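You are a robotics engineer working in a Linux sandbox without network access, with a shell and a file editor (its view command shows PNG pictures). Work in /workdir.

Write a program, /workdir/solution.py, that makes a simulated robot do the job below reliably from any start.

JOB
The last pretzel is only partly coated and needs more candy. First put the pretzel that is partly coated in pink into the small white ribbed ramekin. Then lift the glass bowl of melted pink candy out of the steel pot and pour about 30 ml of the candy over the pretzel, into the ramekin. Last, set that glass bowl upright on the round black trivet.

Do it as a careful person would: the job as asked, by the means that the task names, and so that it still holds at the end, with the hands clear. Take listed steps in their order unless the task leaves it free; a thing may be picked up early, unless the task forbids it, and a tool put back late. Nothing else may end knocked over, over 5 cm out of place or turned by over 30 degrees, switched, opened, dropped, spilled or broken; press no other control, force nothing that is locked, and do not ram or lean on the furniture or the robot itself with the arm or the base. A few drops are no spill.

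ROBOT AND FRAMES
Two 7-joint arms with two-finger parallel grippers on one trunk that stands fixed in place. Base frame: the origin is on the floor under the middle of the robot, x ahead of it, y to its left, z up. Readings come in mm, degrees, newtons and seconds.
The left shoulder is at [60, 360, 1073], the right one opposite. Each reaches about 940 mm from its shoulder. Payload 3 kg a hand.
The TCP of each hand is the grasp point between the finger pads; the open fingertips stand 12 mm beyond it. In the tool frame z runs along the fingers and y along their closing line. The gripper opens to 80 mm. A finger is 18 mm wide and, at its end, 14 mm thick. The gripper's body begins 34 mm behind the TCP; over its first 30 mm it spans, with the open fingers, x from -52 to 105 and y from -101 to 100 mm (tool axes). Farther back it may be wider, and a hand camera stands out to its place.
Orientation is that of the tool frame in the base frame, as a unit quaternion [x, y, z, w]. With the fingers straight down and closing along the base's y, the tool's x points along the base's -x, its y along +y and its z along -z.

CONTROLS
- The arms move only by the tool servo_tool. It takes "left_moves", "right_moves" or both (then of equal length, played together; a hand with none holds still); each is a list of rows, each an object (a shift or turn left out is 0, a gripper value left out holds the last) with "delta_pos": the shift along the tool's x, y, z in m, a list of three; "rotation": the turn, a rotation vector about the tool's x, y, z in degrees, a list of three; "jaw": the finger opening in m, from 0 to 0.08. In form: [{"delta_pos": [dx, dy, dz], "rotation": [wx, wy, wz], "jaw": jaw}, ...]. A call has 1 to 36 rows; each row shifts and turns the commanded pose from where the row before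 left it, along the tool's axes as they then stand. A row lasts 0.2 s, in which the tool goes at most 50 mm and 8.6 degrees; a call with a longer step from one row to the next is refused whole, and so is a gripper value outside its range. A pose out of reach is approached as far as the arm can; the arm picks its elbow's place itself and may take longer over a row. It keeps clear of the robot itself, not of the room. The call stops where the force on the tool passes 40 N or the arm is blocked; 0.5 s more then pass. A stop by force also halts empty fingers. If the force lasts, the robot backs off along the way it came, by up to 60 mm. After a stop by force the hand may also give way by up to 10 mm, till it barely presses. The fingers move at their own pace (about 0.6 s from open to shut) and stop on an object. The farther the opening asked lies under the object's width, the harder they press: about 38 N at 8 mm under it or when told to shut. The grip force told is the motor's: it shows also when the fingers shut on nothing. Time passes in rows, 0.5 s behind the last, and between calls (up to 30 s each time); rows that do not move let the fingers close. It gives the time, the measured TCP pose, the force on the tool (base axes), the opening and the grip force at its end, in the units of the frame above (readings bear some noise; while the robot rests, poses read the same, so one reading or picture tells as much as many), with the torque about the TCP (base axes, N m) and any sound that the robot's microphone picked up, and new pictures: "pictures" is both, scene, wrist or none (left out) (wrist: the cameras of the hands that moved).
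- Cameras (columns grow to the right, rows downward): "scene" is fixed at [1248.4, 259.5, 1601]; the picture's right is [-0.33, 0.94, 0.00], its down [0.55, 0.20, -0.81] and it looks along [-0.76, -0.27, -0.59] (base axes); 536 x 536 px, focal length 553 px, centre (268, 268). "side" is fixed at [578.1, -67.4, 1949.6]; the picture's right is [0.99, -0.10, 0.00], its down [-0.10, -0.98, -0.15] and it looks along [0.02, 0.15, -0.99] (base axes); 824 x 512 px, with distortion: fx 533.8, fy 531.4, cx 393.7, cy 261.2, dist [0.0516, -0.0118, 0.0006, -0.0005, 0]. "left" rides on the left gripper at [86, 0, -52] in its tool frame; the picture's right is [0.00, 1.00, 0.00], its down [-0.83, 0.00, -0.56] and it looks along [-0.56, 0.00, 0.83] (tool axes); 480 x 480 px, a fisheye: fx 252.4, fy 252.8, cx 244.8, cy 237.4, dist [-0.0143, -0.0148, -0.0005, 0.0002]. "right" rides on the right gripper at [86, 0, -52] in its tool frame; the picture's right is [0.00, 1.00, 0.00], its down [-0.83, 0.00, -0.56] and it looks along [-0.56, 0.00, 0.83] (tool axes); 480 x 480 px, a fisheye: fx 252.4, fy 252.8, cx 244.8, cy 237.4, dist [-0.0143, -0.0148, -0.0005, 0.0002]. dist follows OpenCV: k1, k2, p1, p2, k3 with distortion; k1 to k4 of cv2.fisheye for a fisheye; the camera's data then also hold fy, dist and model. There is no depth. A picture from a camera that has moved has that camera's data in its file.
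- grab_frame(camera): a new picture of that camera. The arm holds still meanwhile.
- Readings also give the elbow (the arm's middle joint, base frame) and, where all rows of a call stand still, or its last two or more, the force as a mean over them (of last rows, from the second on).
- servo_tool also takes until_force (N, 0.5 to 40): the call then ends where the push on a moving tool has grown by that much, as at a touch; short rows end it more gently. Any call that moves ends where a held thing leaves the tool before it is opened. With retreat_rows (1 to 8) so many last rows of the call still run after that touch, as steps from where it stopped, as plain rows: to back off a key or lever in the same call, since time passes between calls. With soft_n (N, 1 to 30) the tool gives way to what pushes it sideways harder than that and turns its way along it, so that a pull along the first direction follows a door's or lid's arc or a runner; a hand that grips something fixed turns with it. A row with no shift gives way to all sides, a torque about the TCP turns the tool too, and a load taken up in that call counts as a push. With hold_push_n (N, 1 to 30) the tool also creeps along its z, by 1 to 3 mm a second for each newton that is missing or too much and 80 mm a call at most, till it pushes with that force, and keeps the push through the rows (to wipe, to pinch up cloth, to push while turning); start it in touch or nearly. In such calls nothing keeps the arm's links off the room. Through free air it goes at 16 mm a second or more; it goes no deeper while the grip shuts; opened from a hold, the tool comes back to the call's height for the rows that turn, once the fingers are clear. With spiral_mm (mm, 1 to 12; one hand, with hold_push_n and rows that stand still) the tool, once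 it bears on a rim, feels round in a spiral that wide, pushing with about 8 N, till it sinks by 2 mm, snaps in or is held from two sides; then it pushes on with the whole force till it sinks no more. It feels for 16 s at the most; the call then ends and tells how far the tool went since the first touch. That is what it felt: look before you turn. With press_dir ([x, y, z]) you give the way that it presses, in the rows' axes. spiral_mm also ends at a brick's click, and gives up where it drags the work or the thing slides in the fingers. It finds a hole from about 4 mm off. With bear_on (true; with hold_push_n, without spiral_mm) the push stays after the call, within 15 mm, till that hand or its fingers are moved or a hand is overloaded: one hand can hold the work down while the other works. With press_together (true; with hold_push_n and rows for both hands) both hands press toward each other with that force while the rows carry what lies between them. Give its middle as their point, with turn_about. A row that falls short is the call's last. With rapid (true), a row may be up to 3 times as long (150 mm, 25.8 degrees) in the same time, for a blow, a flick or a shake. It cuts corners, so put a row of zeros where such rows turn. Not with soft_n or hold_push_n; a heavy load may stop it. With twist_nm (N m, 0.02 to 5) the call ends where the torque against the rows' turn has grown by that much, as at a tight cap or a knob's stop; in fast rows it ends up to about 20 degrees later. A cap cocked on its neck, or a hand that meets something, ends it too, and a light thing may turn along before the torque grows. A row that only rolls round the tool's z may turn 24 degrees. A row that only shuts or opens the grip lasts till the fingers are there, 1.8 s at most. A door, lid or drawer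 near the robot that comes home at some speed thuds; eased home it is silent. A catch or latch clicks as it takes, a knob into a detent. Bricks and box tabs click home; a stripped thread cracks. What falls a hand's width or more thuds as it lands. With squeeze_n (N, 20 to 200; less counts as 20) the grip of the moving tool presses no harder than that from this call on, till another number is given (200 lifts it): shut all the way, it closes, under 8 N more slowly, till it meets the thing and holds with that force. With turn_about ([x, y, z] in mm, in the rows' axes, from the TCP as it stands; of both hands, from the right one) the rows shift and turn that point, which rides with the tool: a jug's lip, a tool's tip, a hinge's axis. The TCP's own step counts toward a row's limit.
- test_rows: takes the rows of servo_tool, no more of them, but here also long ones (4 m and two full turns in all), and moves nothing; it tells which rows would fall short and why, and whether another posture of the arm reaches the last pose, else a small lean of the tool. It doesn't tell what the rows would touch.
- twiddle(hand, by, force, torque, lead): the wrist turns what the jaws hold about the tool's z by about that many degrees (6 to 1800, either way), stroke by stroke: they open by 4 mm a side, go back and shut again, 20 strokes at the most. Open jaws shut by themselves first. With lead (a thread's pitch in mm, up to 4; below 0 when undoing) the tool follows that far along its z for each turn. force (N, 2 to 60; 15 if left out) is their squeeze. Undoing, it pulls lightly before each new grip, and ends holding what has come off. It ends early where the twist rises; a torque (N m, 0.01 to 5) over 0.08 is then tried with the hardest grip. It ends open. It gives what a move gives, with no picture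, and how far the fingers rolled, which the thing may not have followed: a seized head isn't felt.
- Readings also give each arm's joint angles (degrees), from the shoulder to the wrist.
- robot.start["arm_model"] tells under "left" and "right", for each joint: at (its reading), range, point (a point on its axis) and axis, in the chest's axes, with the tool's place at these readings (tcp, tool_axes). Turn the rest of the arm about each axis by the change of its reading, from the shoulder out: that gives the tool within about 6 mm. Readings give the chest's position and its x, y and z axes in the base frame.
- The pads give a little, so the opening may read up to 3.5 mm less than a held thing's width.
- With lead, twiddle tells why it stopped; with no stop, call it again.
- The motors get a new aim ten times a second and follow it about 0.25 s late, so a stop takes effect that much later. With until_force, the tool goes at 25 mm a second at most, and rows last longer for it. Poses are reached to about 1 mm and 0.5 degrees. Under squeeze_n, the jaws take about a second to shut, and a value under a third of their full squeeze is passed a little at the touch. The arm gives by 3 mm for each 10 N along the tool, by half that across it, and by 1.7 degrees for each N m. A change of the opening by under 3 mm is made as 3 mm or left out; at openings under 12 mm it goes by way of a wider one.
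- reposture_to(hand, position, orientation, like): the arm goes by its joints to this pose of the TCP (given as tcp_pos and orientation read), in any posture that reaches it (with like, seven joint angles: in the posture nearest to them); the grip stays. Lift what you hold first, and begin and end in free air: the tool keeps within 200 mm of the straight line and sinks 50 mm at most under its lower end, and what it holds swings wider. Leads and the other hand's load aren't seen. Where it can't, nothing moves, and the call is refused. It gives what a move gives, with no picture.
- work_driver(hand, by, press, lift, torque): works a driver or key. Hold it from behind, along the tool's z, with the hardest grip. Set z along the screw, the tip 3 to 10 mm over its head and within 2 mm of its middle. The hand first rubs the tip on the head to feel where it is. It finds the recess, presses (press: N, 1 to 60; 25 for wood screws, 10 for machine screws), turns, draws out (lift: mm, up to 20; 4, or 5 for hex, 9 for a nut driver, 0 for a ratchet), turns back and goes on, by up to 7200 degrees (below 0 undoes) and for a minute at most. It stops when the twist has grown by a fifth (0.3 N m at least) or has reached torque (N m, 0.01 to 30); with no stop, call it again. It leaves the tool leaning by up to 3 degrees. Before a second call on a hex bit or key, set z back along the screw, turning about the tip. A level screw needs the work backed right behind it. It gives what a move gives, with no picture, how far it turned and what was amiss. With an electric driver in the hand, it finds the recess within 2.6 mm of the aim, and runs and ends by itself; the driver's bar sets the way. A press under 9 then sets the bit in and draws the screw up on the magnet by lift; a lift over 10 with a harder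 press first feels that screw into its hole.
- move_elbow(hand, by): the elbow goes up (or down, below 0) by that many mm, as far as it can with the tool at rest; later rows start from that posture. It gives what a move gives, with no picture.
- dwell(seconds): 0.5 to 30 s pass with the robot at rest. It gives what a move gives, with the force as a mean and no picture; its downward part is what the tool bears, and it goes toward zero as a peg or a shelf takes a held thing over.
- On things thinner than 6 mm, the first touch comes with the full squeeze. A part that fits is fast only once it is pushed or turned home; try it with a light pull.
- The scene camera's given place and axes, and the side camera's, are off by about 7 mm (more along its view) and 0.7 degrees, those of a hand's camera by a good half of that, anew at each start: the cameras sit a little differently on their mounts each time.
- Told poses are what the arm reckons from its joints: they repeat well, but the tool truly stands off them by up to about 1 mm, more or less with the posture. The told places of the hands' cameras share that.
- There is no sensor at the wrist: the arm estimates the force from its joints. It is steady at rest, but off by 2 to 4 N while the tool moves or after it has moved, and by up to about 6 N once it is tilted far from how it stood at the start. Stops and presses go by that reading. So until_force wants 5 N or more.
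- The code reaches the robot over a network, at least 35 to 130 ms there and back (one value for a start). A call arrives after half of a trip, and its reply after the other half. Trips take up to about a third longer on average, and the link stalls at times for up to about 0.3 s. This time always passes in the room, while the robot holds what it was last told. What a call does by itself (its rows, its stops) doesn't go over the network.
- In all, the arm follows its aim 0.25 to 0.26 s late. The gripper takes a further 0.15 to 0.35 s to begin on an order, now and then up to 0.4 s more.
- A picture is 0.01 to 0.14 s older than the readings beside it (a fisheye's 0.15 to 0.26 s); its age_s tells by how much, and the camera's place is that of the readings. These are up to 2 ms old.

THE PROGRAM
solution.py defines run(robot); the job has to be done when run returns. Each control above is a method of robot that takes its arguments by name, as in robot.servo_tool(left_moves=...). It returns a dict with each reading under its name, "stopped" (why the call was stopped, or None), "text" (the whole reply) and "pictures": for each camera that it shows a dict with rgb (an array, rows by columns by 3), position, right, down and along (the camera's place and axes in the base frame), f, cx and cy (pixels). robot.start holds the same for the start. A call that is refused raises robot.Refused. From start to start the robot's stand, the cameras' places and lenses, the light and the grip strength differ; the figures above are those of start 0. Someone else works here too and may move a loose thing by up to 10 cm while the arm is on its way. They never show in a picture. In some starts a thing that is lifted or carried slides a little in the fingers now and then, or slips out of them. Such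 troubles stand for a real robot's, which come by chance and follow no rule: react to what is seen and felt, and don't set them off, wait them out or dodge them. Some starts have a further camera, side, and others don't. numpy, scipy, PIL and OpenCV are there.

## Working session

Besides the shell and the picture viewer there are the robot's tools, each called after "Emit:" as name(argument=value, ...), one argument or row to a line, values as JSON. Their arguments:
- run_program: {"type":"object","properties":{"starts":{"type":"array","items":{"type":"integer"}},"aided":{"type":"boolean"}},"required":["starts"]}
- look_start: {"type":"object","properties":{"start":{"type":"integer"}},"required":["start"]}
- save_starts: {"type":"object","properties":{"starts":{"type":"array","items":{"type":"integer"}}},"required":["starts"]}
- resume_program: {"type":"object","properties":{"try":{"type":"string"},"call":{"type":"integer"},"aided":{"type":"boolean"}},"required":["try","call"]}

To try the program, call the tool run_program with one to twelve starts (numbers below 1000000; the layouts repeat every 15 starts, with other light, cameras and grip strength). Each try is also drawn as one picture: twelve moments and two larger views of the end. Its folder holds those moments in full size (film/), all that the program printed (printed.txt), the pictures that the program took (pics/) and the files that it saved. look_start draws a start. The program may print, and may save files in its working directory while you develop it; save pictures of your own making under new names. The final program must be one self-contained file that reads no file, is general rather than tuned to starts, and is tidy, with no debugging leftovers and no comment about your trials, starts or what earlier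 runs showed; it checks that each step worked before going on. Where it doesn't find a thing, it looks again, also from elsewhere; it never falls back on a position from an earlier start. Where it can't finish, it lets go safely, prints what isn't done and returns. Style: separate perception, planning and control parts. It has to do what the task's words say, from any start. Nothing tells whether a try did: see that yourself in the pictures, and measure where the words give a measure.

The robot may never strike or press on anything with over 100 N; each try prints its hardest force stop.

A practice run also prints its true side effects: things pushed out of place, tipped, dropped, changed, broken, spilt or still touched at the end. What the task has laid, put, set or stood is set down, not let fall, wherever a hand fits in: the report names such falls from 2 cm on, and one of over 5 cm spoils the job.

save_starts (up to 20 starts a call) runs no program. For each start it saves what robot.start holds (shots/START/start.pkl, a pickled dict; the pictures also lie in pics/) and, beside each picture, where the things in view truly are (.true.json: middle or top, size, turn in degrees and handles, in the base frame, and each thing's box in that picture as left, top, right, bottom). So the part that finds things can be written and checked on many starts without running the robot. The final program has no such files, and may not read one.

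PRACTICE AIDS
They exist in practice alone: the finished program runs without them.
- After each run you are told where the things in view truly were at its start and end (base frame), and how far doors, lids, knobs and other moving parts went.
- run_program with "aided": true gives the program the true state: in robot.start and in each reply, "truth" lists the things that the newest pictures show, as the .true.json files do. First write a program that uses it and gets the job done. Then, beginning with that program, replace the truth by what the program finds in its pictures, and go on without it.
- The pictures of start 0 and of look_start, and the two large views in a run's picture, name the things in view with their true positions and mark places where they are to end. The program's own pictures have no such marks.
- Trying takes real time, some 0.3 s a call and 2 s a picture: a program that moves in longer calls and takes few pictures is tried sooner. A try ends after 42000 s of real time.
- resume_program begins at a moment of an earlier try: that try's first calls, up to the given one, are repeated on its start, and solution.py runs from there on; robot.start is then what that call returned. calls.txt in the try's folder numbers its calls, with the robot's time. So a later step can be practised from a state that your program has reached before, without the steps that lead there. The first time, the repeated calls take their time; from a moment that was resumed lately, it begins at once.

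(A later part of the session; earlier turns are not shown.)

Emit:
run_program(
  starts=[38,39,40,41,42,43,44,45],
  aided=true,
)

```text
start 38: the program ran to its end; ended at 268 s after 191 calls; force stops 0; side effects: ramekin was pushed out of place; picture: runs/032_start38/film.png
truly, at the start (base frame, mm): pink dipped pretzel middle [610.0, -209.0, 937.0], turned -90.0 degrees; ramekin middle [700.0, -60.0, 938.0], turned -90.0 degrees; glass dipping bowl middle [640.0, 277.0, 1038.0], turned -90.0 degrees; trivet middle [610.0, -210.0, 924.0], turned -90.0 degrees; steamer insert middle [649.0, 280.0, 1025.0], turned -79.0 degrees; steel pot middle [648.0, 280.0, 988.0], turned -80.0 degrees; small glass bowl middle [618.0, 105.0, 934.0], turned -90.0 degrees; ribbed spoon middle [631.0, 20.0, 923.0], turned -6.0 degrees; parchment sheet middle [691.0, 26.0, 917.0], its own corners [[539.0, 300.0, 915.0], [546.0, -271.0, 926.0], [840.0, -191.0, 948.0], [844.0, 300.0, 915.0]], 99% lying open; parchment box lid middle [833.0, -237.0, 956.0], turned to -0.0 degrees (shut 0.0, open 150.0); kitchen towel middle [689.0, 395.0, 917.0], its own corners [[523.0, 566.0, 917.0], [569.0, 198.0, 917.0], [853.0, 224.0, 917.0], [815.0, 588.0, 917.0]], 100% lying open; parchment paper box middle [833.0, -237.0, 935.0], turned -143.0 degrees; dial middle [870.0, -430.0, 963.0], turned to 0.0 degrees (shut 0.0, open 355.0); kitchen scale middle [635.0, -565.0, 924.0], turned -90.0 degrees; kitchen timer middle [870.0, -430.0, 932.0], turned -105.0 degrees; plain pretzel middle [924.0, 357.0, 945.0], turned -155.0 degrees
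truly, at the end (base frame, mm): pink dipped pretzel middle [652.0, -575.0, 945.0], turned -99.0 degrees; ramekin middle [650.0, -564.0, 956.0], turned -91.0 degrees; glass dipping bowl middle [610.0, -214.0, 970.0], turned -26.0 degrees; trivet middle [610.0, -210.0, 924.0], turned -90.0 degrees; kitchen scale middle [635.0, -565.0, 924.0], turned -90.0 degrees; kitchen scale tare button middle [549.0, -620.0, 934.0], slid to -0.0 (shut 0.0, open 2.0); steamer insert middle [649.0, 280.0, 1025.0], turned -79.0 degrees; lid middle [850.0, -575.0, 974.0], turned -87.0 degrees; treat box middle [850.0, -575.0, 945.0], turned -87.0 degrees; steel pot middle [648.0, 279.0, 988.0], turned -80.0 degrees; dial middle [870.0, -430.0, 963.0], turned to 0.0 degrees (shut 0.0, open 355.0); kitchen timer middle [870.0, -430.0, 932.0], turned -105.0 degrees; kitchen towel middle [689.0, 395.0, 917.0], its own corners [[523.0, 566.0, 917.0], [569.0, 198.0, 917.0], [853.0, 224.0, 917.0], [815.0, 588.0, 917.0]], 100% lying open; small glass bowl middle [618.0, 105.0, 934.0], turned -90.0 degrees; parchment box lid middle [833.0, -237.0, 956.0], turned to -0.0 degrees (shut 0.0, open 150.0); parchment paper box middle [833.0, -237.0, 935.0], turned -143.0 degrees
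truly, parts that move: parchment box lid turns from 0 (shut) to 150 (open) degrees: -0 at the start, -0 to -0 on the way, -0 at the end; dial turns from 0 (shut) to 355 (open) degrees: 0 at the start, 0 to 0 on the way, 0 at the end; kitchen scale tare button slides from 0 (shut) to 2 (open) mm: -0 at the start, -0 to -0 on the way, -0 at the end
Done, with about 29 ml of candy poured.

start 39: the program ran to its end; ended at 323 s after 229 calls; force stops 0; side effects: dipped broken; ramekin was pushed out of place; picture: runs/032_start39/film.png
truly, at the start (base frame, mm): pink dipped pretzel middle [660.0, -209.0, 937.0], turned -90.0 degrees; ramekin middle [750.0, -60.0, 938.0], turned -90.0 degrees; glass dipping bowl middle [690.0, 277.0, 1038.0], turned -90.0 degrees; trivet middle [660.0, -210.0, 924.0], turned -90.0 degrees; steamer insert middle [699.0, 280.0, 1025.0], turned -79.0 degrees; steel pot middle [698.0, 280.0, 988.0], turned -80.0 degrees; small glass bowl middle [668.0, 105.0, 934.0], turned -90.0 degrees; kitchen towel middle [739.0, 395.0, 917.0], its own corners [[573.0, 566.0, 917.0], [619.0, 198.0, 917.0], [903.0, 224.0, 917.0], [865.0, 588.0, 917.0]], 100% lying open; ribbed spoon middle [681.0, 20.0, 923.0], turned -6.0 degrees; parchment sheet middle [741.0, 26.0, 918.0], its own corners [[589.0, 300.0, 915.0], [596.0, -271.0, 926.0], [889.0, -189.0, 951.0], [894.0, 300.0, 915.0]], 99% lying open
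truly, at the end (base frame, mm): pink dipped pretzel middle [712.0, -567.0, 945.0], turned 158.0 degrees; ramekin middle [700.0, -562.0, 956.0], turned -90.0 degrees; glass dipping bowl middle [661.0, -214.0, 970.0], turned -24.0 degrees; trivet middle [660.0, -210.0, 924.0], turned -90.0 degrees; kitchen scale middle [685.0, -565.0, 924.0], turned -90.0 degrees; kitchen scale tare button middle [599.0, -620.0, 934.0], slid to -0.0 (shut 0.0, open 2.0); lid middle [900.0, -575.0, 974.0], turned -87.0 degrees; treat box middle [900.0, -575.0, 945.0], turned -87.0 degrees; steamer insert middle [699.0, 280.0, 1025.0], turned -79.0 degrees; dial middle [920.0, -430.0, 963.0], turned to 0.0 degrees (shut 0.0, open 355.0); steel pot middle [698.0, 279.0, 988.0], turned -79.0 degrees; kitchen timer middle [920.0, -430.0, 932.0], turned -105.0 degrees; kitchen towel middle [739.0, 395.0, 917.0], its own corners [[573.0, 566.0, 917.0], [619.0, 198.0, 917.0], [903.0, 224.0, 917.0], [865.0, 588.0, 917.0]], 100% lying open; small glass bowl middle [668.0, 105.0, 934.0], turned -90.0 degrees; parchment box lid middle [883.0, -237.0, 956.0], turned to -0.0 degrees (shut 0.0, open 150.0); parchment paper box middle [883.0, -237.0, 935.0], turned -143.0 degrees
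truly, parts that move: parchment box lid turns from 0 (shut) to 150 (open) degrees: -0 at the start, -0 to -0 on the way, -0 at the end; dial turns from 0 (shut) to 355 (open) degrees: 0 at the start, 0 to 0 on the way, 0 at the end; kitchen scale tare button slides from 0 (shut) to 2 (open) mm: -0 at the start, -0 to -0 on the way, -0 at the end
Trying the pretzel again: the pretzel is loose in the fingers.
Done, with about 29 ml of candy poured.

start 40: the program ran to its end; ended at 339 s after 357 calls; force stops 0; side effects: ramekin was pushed out of place; picture: runs/032_start40/film.png
truly, at the start (base frame, mm): pink dipped pretzel middle [560.0, -209.0, 937.0], turned -90.0 degrees; ramekin middle [650.0, -60.0, 938.0], turned -90.0 degrees; glass dipping bowl middle [590.0, 277.0, 1038.0], turned -90.0 degrees; trivet middle [560.0, -210.0, 924.0], turned -90.0 degrees; steamer insert middle [599.0, 280.0, 1025.0], turned -79.0 degrees; steel pot middle [598.0, 280.0, 988.0], turned -80.0 degrees; small glass bowl middle [568.0, 105.0, 934.0], turned -90.0 degrees; ribbed spoon middle [581.0, 20.0, 923.0], turned -6.0 degrees; parchment sheet middle [641.0, 26.0, 917.0], its own corners [[489.0, 300.0, 915.0], [496.0, -271.0, 926.0], [790.0, -190.0, 949.0], [794.0, 300.0, 915.0]], 99% lying open; parchment box lid middle [783.0, -237.0, 956.0], turned to -0.0 degrees (shut 0.0, open 150.0); kitchen towel middle [639.0, 395.0, 917.0], its own corners [[473.0, 566.0, 917.0], [519.0, 198.0, 917.0], [803.0, 224.0, 917.0], [765.0, 588.0, 917.0]], 100% lying open; parchment paper box middle [783.0, -237.0, 935.0], turned -143.0 degrees; spoon rest middle [870.0, 0.0, 929.0], turned 0.0 degrees; plain pretzel middle [874.0, 357.0, 945.0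], turned -155.0 degrees; candy-coated spoon middle [868.0, -8.0, 934.0], turned 1.0 degrees; dial middle [820.0, -430.0, 963.0], turned to 0.0 degrees (shut 0.0, open 355.0)
truly, at the end (base frame, mm): pink dipped pretzel middle [600.0, -569.0, 945.0], turned -89.0 degrees; ramekin middle [600.0, -563.0, 956.0], turned -91.0 degrees; glass dipping bowl middle [558.0, -212.0, 970.0], turned -26.0 degrees; trivet middle [560.0, -210.0, 924.0], turned -90.0 degrees; kitchen scale middle [585.0, -565.0, 924.0], turned -90.0 degrees; kitchen scale tare button middle [499.0, -620.0, 934.0], slid to -0.0 (shut 0.0, open 2.0); steamer insert middle [599.0, 280.0, 1025.0], turned -79.0 degrees; lid middle [800.0, -575.0, 974.0], turned -87.0 degrees; steel pot middle [598.0, 279.0, 988.0], turned -80.0 degrees; treat box middle [800.0, -575.0, 945.0], turned -87.0 degrees; dial middle [820.0, -430.0, 963.0], turned to 0.0 degrees (shut 0.0, open 355.0); kitchen towel middle [639.0, 395.0, 917.0], its own corners [[473.0, 566.0, 917.0], [519.0, 198.0, 917.0], [803.0, 224.0, 917.0], [765.0, 588.0, 917.0]], 100% lying open; fourth island drawer middle [683.0, -422.0, 778.0], slid to 0.0 (shut 0.0, open 420.0); kitchen timer middle [820.0, -430.0, 932.0], turned -105.0 degrees; small glass bowl middle [568.0, 105.0, 934.0], turned -90.0 degrees; parchment box lid middle [783.0, -237.0, 956.0], turned to -0.0 degrees (shut 0.0, open 150.0)
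truly, parts that move: parchment box lid turns from 0 (shut) to 150 (open) degrees: -0 at the start, -0 to -0 on the way, -0 at the end; dial turns from 0 (shut) to 355 (open) degrees: 0 at the start, 0 to 0 on the way, 0 at the end; fourth island drawer slides from 0 (shut) to 420 (open) mm: 0 at the start, 0 to 0 on the way, 0 at the end; third island drawer slides from 0 (shut) to 420 (open) mm: 0 at the start, 0 to 0 on the way, 0 at the end; kitchen scale tare button slides from 0 (shut) to 2 (open) mm: -0 at the start, -0 to -0 on the way, -0 at the end
Done, with about 30 ml of candy poured.

start 41: the program ran to its end; ended at 290 s after 233 calls; force stops 0; side effects: ramekin was pushed out of place; picture: runs/032_start41/film.png
truly, at the start (base frame, mm): pink dipped pretzel middle [610.0, -209.0, 937.0], turned -90.0 degrees; ramekin middle [700.0, -60.0, 938.0], turned -90.0 degrees; glass dipping bowl middle [640.0, 277.0, 1038.0], turned -90.0 degrees; trivet middle [610.0, -210.0, 924.0], turned -90.0 degrees; steamer insert middle [649.0, 280.0, 1025.0], turned -80.0 degrees; small glass bowl middle [618.0, 105.0, 934.0], turned -90.0 degrees; steel pot middle [649.0, 279.0, 988.0], turned -80.0 degrees; ribbed spoon middle [631.0, 20.0, 923.0], turned -6.0 degrees; parchment sheet middle [691.0, 26.0, 917.0], its own corners [[539.0, 300.0, 915.0], [546.0, -272.0, 926.0], [840.0, -191.0, 948.0], [844.0, 300.0, 915.0]], 99% lying open
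truly, at the end (base frame, mm): pink dipped pretzel middle [651.0, -570.0, 945.0], turned -87.0 degrees; ramekin middle [651.0, -564.0, 956.0], turned -88.0 degrees; glass dipping bowl middle [610.0, -213.0, 970.0], turned -26.0 degrees; trivet middle [610.0, -210.0, 924.0], turned -90.0 degrees; kitchen scale middle [635.0, -565.0, 924.0], turned -90.0 degrees; kitchen scale tare button middle [549.0, -620.0, 934.0], slid to -0.0 (shut 0.0, open 2.0); steamer insert middle [649.0, 280.0, 1025.0], turned -80.0 degrees; lid middle [850.0, -575.0, 974.0], turned -87.0 degrees; treat box middle [850.0, -575.0, 945.0], turned -87.0 degrees; steel pot middle [648.0, 279.0, 988.0], turned -80.0 degrees; dial middle [870.0, -430.0, 963.0], turned to 0.0 degrees (shut 0.0, open 355.0); kitchen timer middle [870.0, -430.0, 932.0], turned -105.0 degrees; kitchen towel middle [689.0, 395.0, 917.0], its own corners [[523.0, 566.0, 917.0], [569.0, 198.0, 917.0], [853.0, 224.0, 917.0], [815.0, 588.0, 917.0]], 100% lying open; small glass bowl middle [618.0, 105.0, 934.0], turned -90.0 degrees; parchment box lid middle [833.0, -237.0, 956.0], turned to -0.0 degrees (shut 0.0, open 150.0); parchment paper box middle [833.0, -237.0, 935.0], turned -143.0 degrees
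truly, parts that move: parchment box lid turns from 0 (shut) to 150 (open) degrees: -0 at the start, -0 to -0 on the way, -0 at the end; dial turns from 0 (shut) to 355 (open) degrees: 0 at the start, 0 to 0 on the way, 0 at the end; fourth island drawer slides from 0 (shut) to 420 (open) mm: 0 at the start, 0 to 0 on the way, 0 at the end; kitchen scale tare button slides from 0 (shut) to 2 (open) mm: -0 at the start, -0 to -0 on the way, -0 at the end
Done, with about 31 ml of candy poured.

start 42: the program ran to its end; ended at 289 s after 231 calls; force stops 0; side effects: ramekin was pushed out of place; picture: runs/032_start42/film.png
truly, at the start (base frame, mm): pink dipped pretzel middle [610.0, -209.0, 937.0], turned -90.0 degrees; ramekin middle [700.0, -60.0, 938.0], turned -90.0 degrees; glass dipping bowl middle [640.0, 277.0, 1038.0], turned -90.0 degrees; trivet middle [610.0, -210.0, 924.0], turned -90.0 degrees; steamer insert middle [649.0, 280.0, 1025.0], turned -79.0 degrees; steel pot middle [648.0, 280.0, 988.0], turned -80.0 degrees; kitchen scale middle [635.0, -565.0, 924.0], turned -90.0 degrees; kitchen scale tare button middle [549.0, -620.0, 934.0], slid to -0.0 (shut 0.0, open 2.0); dial middle [870.0, -430.0, 963.0], turned to 0.0 degrees (shut 0.0, open 355.0); parchment box lid middle [833.0, -237.0, 956.0], turned to -0.0 degrees (shut 0.0, open 150.0); small glass bowl middle [618.0, 105.0, 934.0], turned -90.0 degrees; parchment paper box middle [833.0, -237.0, 935.0], turned -143.0 degrees; kitchen timer middle [870.0, -430.0, 932.0], turned -105.0 degrees; lid middle [850.0, -575.0, 974.0], turned -87.0 degrees; treat box middle [850.0, -575.0, 945.0], turned -87.0 degrees; ribbed spoon middle [631.0, 20.0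, 923.0], turned -6.0 degrees
truly, at the end (base frame, mm): pink dipped pretzel middle [649.0, -571.0, 945.0], turned -89.0 degrees; ramekin middle [650.0, -564.0, 956.0], turned -91.0 degrees; glass dipping bowl middle [611.0, -215.0, 970.0], turned -26.0 degrees; trivet middle [610.0, -210.0, 924.0], turned -90.0 degrees; kitchen scale middle [635.0, -565.0, 924.0], turned -90.0 degrees; kitchen scale tare button middle [549.0, -620.0, 934.0], slid to -0.0 (shut 0.0, open 2.0); steamer insert middle [649.0, 280.0, 1025.0], turned -79.0 degrees; lid middle [850.0, -575.0, 974.0], turned -87.0 degrees; treat box middle [850.0, -575.0, 945.0], turned -87.0 degrees; steel pot middle [648.0, 279.0, 988.0], turned -80.0 degrees; dial middle [870.0, -430.0, 963.0], turned to 0.0 degrees (shut 0.0, open 355.0); kitchen timer middle [870.0, -430.0, 932.0], turned -105.0 degrees; kitchen towel middle [689.0, 395.0, 917.0], its own corners [[523.0, 566.0, 917.0], [569.0, 198.0, 917.0], [853.0, 224.0, 917.0], [815.0, 588.0, 917.0]], 100% lying open; small glass bowl middle [618.0, 105.0, 934.0], turned -90.0 degrees; parchment box lid middle [833.0, -237.0, 956.0], turned to -0.0 degrees (shut 0.0, open 150.0); parchment paper box middle [833.0, -237.0, 935.0], turned -143.0 degrees
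truly, parts that move: kitchen scale tare button slides from 0 (shut) to 2 (open) mm: -0 at the start, -0 to -0 on the way, -0 at the end; dial turns from 0 (shut) to 355 (open) degrees: 0 at the start, 0 to 0 on the way, 0 at the end; parchment box lid turns from 0 (shut) to 150 (open) degrees: -0 at the start, -0 to -0 on the way, -0 at the end; fourth island drawer slides from 0 (shut) to 420 (open) mm: 0 at the start, 0 to 0 on the way, 0 at the end
Done, with about 31 ml of candy poured.

start 43: the program ran to its end; ended at 298 s after 255 calls; force stops 0; side effects: ramekin was pushed out of place; picture: runs/032_start43/film.png
truly, at the start (base frame, mm): pink dipped pretzel middle [610.0, -209.0, 937.0], turned -90.0 degrees; ramekin middle [700.0, -60.0, 938.0], turned -90.0 degrees; glass dipping bowl middle [640.0, 277.0, 1038.0], turned -90.0 degrees; trivet middle [610.0, -210.0, 924.0], turned -90.0 degrees; steamer insert middle [649.0, 280.0, 1025.0], turned -79.0 degrees; steel pot middle [648.0, 280.0, 988.0], turned -80.0 degrees; kitchen scale middle [635.0, -565.0, 924.0], turned -90.0 degrees; small glass bowl middle [618.0, 105.0, 934.0], turned -90.0 degrees; kitchen scale tare button middle [549.0, -620.0, 934.0], slid to -0.0 (shut 0.0, open 2.0); parchment box lid middle [833.0, -237.0, 956.0], turned to -0.0 degrees (shut 0.0, open 150.0); dial middle [870.0, -430.0, 963.0], turned to 0.0 degrees (shut 0.0, open 355.0); kitchen towel middle [689.0, 395.0, 917.0], its own corners [[523.0, 566.0, 917.0], [569.0, 198.0, 917.0], [853.0, 224.0, 917.0], [815.0, 588.0, 917.0]], 100% lying open; ribbed spoon middle [631.0, 20.0, 923.0], turned -6.0 degrees; parchment paper box middle [833.0, -237.0, 935.0], turned -143.0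 degrees; parchment sheet middle [691.0, 26.0, 917.0], its own corners [[539.0, 300.0, 915.0], [546.0, -271.0, 926.0], [840.0, -192.0, 945.0], [844.0, 300.0, 915.0]], 99% lying open; kitchen timer middle [870.0, -430.0, 932.0], turned -105.0 degrees
truly, at the end (base frame, mm): pink dipped pretzel middle [650.0, -569.0, 945.0], turned -90.0 degrees; ramekin middle [650.0, -564.0, 956.0], turned -91.0 degrees; glass dipping bowl middle [611.0, -213.0, 970.0], turned -26.0 degrees; trivet middle [610.0, -210.0, 924.0], turned -90.0 degrees; kitchen scale middle [635.0, -565.0, 924.0], turned -90.0 degrees; kitchen scale tare button middle [549.0, -620.0, 934.0], slid to -0.0 (shut 0.0, open 2.0); steamer insert middle [649.0, 280.0, 1025.0], turned -79.0 degrees; lid middle [850.0, -575.0, 974.0], turned -87.0 degrees; treat box middle [850.0, -575.0, 945.0], turned -87.0 degrees; steel pot middle [648.0, 279.0, 988.0], turned -79.0 degrees; dial middle [870.0, -430.0, 963.0], turned to 0.0 degrees (shut 0.0, open 355.0); kitchen timer middle [870.0, -430.0, 932.0], turned -105.0 degrees; kitchen towel middle [689.0, 395.0, 917.0], its own corners [[523.0, 566.0, 917.0], [569.0, 198.0, 917.0], [853.0, 224.0, 917.0], [815.0, 588.0, 917.0]], 100% lying open; small glass bowl middle [618.0, 105.0, 934.0], turned -90.0 degrees; parchment box lid middle [833.0, -237.0, 956.0], turned to -0.0 degrees (shut 0.0, open 150.0); parchment paper box middle [833.0, -237.0, 935.0], turned -143.0 degrees
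truly, parts that move: kitchen scale tare button slides from 0 (shut) to 2 (open) mm: -0 at the start, -0 to -0 on the way, -0 at the end; parchment box lid turns from 0 (shut) to 150 (open) degrees: -0 at the start, -0 to -0 on the way, -0 at the end; dial turns from 0 (shut) to 355 (open) degrees: 0 at the start, 0 to 0 on the way, 0 at the end
Done, with about 30 ml of candy poured.

start 44: the program ran to its end; ended at 279 s after 211 calls; force stops 0; side effects: ramekin was pushed out of place; picture: runs/032_start44/film.png
truly, at the start (base frame, mm): pink dipped pretzel middle [610.0, -209.0, 937.0], turned -90.0 degrees; ramekin middle [700.0, -60.0, 938.0], turned -90.0 degrees; glass dipping bowl middle [640.0, 277.0, 1038.0], turned -90.0 degrees; trivet middle [610.0, -210.0, 924.0], turned -90.0 degrees; steamer insert middle [649.0, 280.0, 1025.0], turned -79.0 degrees; steel pot middle [648.0, 280.0, 988.0], turned -80.0 degrees; small glass bowl middle [618.0, 105.0, 934.0], turned -90.0 degrees; ribbed spoon middle [631.0, 20.0, 923.0], turned -6.0 degrees; kitchen towel middle [689.0, 395.0, 917.0], its own corners [[523.0, 566.0, 917.0], [569.0, 198.0, 917.0], [853.0, 224.0, 917.0], [815.0, 588.0, 917.0]], 100% lying open; parchment sheet middle [691.0, 26.0, 917.0], its own corners [[539.0, 300.0, 915.0], [546.0, -271.0, 926.0], [840.0, -190.0, 949.0], [844.0, 300.0, 915.0]], 99% lying open; kitchen scale middle [635.0, -565.0, 924.0], turned -90.0 degrees; parchment box lid middle [833.0, -237.0, 956.0], turned to -0.0 degrees (shut 0.0, open 150.0); kitchen scale tare button middle [549.0, -620.0, 934.0], slid to -0.0 (shut 0.0, open 2.0)
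truly, at the end (base frame, mm): pink dipped pretzel middle [650.0, -569.0, 945.0], turned -90.0 degrees; ramekin middle [650.0, -563.0, 956.0], turned -90.0 degrees; glass dipping bowl middle [613.0, -215.0, 970.0], turned -26.0 degrees; trivet middle [610.0, -210.0, 924.0], turned -90.0 degrees; kitchen scale middle [635.0, -565.0, 924.0], turned -90.0 degrees; kitchen scale tare button middle [549.0, -620.0, 934.0], slid to -0.0 (shut 0.0, open 2.0); steamer insert middle [649.0, 280.0, 1025.0], turned -79.0 degrees; lid middle [850.0, -575.0, 974.0], turned -87.0 degrees; treat box middle [850.0, -575.0, 945.0], turned -87.0 degrees; steel pot middle [648.0, 279.0, 988.0], turned -80.0 degrees; dial middle [870.0, -430.0, 963.0], turned to 0.0 degrees (shut 0.0, open 355.0); kitchen timer middle [870.0, -430.0, 932.0], turned -105.0 degrees; kitchen towel middle [689.0, 395.0, 917.0], its own corners [[523.0, 566.0, 917.0], [569.0, 198.0, 917.0], [853.0, 224.0, 917.0], [815.0, 588.0, 917.0]], 100% lying open; small glass bowl middle [618.0, 105.0, 934.0], turned -90.0 degrees; parchment box lid middle [833.0, -237.0, 956.0], turned to -0.0 degrees (shut 0.0, open 150.0); parchment paper box middle [833.0, -237.0, 935.0], turned -143.0 degrees
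truly, parts that move: parchment box lid turns from 0 (shut) to 150 (open) degrees: -0 at the start, -0 to -0 on the way, -0 at the end; kitchen scale tare button slides from 0 (shut) to 2 (open) mm: -0 at the start, -0 to -0 on the way, -0 at the end; dial turns from 0 (shut) to 355 (open) degrees: 0 at the start, 0 to 0 on the way, 0 at the end; fourth island drawer slides from 0 (shut) to 420 (open) mm: 0 at the start, 0 to 0 on the way, 0 at the end
Done, with about 30 ml of candy poured.

start 45: the program ran to its end; ended at 300 s after 253 calls; force stops 0; side effects: ramekin was pushed out of place; picture: runs/032_start45/film.png
truly, at the start (base frame, mm): pink dipped pretzel middle [660.0, -209.0, 937.0], turned -90.0 degrees; ramekin middle [750.0, -60.0, 938.0], turned -90.0 degrees; glass dipping bowl middle [690.0, 277.0, 1038.0], turned -90.0 degrees; trivet middle [660.0, -210.0, 924.0], turned -90.0 degrees; steamer insert middle [699.0, 280.0, 1025.0], turned -79.0 degrees; small glass bowl middle [668.0, 105.0, 934.0], turned -90.0 degrees; steel pot middle [698.0, 280.0, 988.0], turned -80.0 degrees; ribbed spoon middle [681.0, 20.0, 923.0], turned -6.0 degrees
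truly, at the end (base frame, mm): pink dipped pretzel middle [700.0, -571.0, 945.0], turned -88.0 degrees; ramekin middle [700.0, -564.0, 956.0], turned -90.0 degrees; glass dipping bowl middle [662.0, -213.0, 970.0], turned -22.0 degrees; trivet middle [660.0, -210.0, 924.0], turned -90.0 degrees; kitchen scale middle [685.0, -565.0, 924.0], turned -90.0 degrees; kitchen scale tare button middle [599.0, -620.0, 934.0], slid to -0.0 (shut 0.0, open 2.0); lid middle [900.0, -575.0, 974.0], turned -87.0 degrees; treat box middle [900.0, -575.0, 945.0], turned -87.0 degrees; steamer insert middle [699.0, 280.0, 1025.0], turned -79.0 degrees; dial middle [920.0, -430.0, 963.0], turned to 0.0 degrees (shut 0.0, open 355.0); steel pot middle [698.0, 279.0, 988.0], turned -80.0 degrees; kitchen timer middle [920.0, -430.0, 932.0], turned -105.0 degrees; kitchen towel middle [739.0, 395.0, 917.0], its own corners [[573.0, 566.0, 917.0], [619.0, 198.0, 917.0], [903.0, 224.0, 917.0], [865.0, 588.0, 917.0]], 100% lying open; small glass bowl middle [668.0, 105.0, 934.0], turned -90.0 degrees; parchment box lid middle [883.0, -237.0, 956.0], turned to -0.0 degrees (shut 0.0, open 150.0); parchment paper box middle [883.0, -237.0, 935.0], turned -143.0 degrees
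truly, parts that move: parchment box lid turns from 0 (shut) to 150 (open) degrees: -0 at the start, -0 to -0 on the way, -0 at the end; dial turns from 0 (shut) to 355 (open) degrees: 0 at the start, 0 to 0 on the way, 0 at the end; kitchen scale tare button slides from 0 (shut) to 2 (open) mm: -0 at the start, -0 to -0 on the way, -0 at the end
Done, with about 30 ml of candy poured.
```

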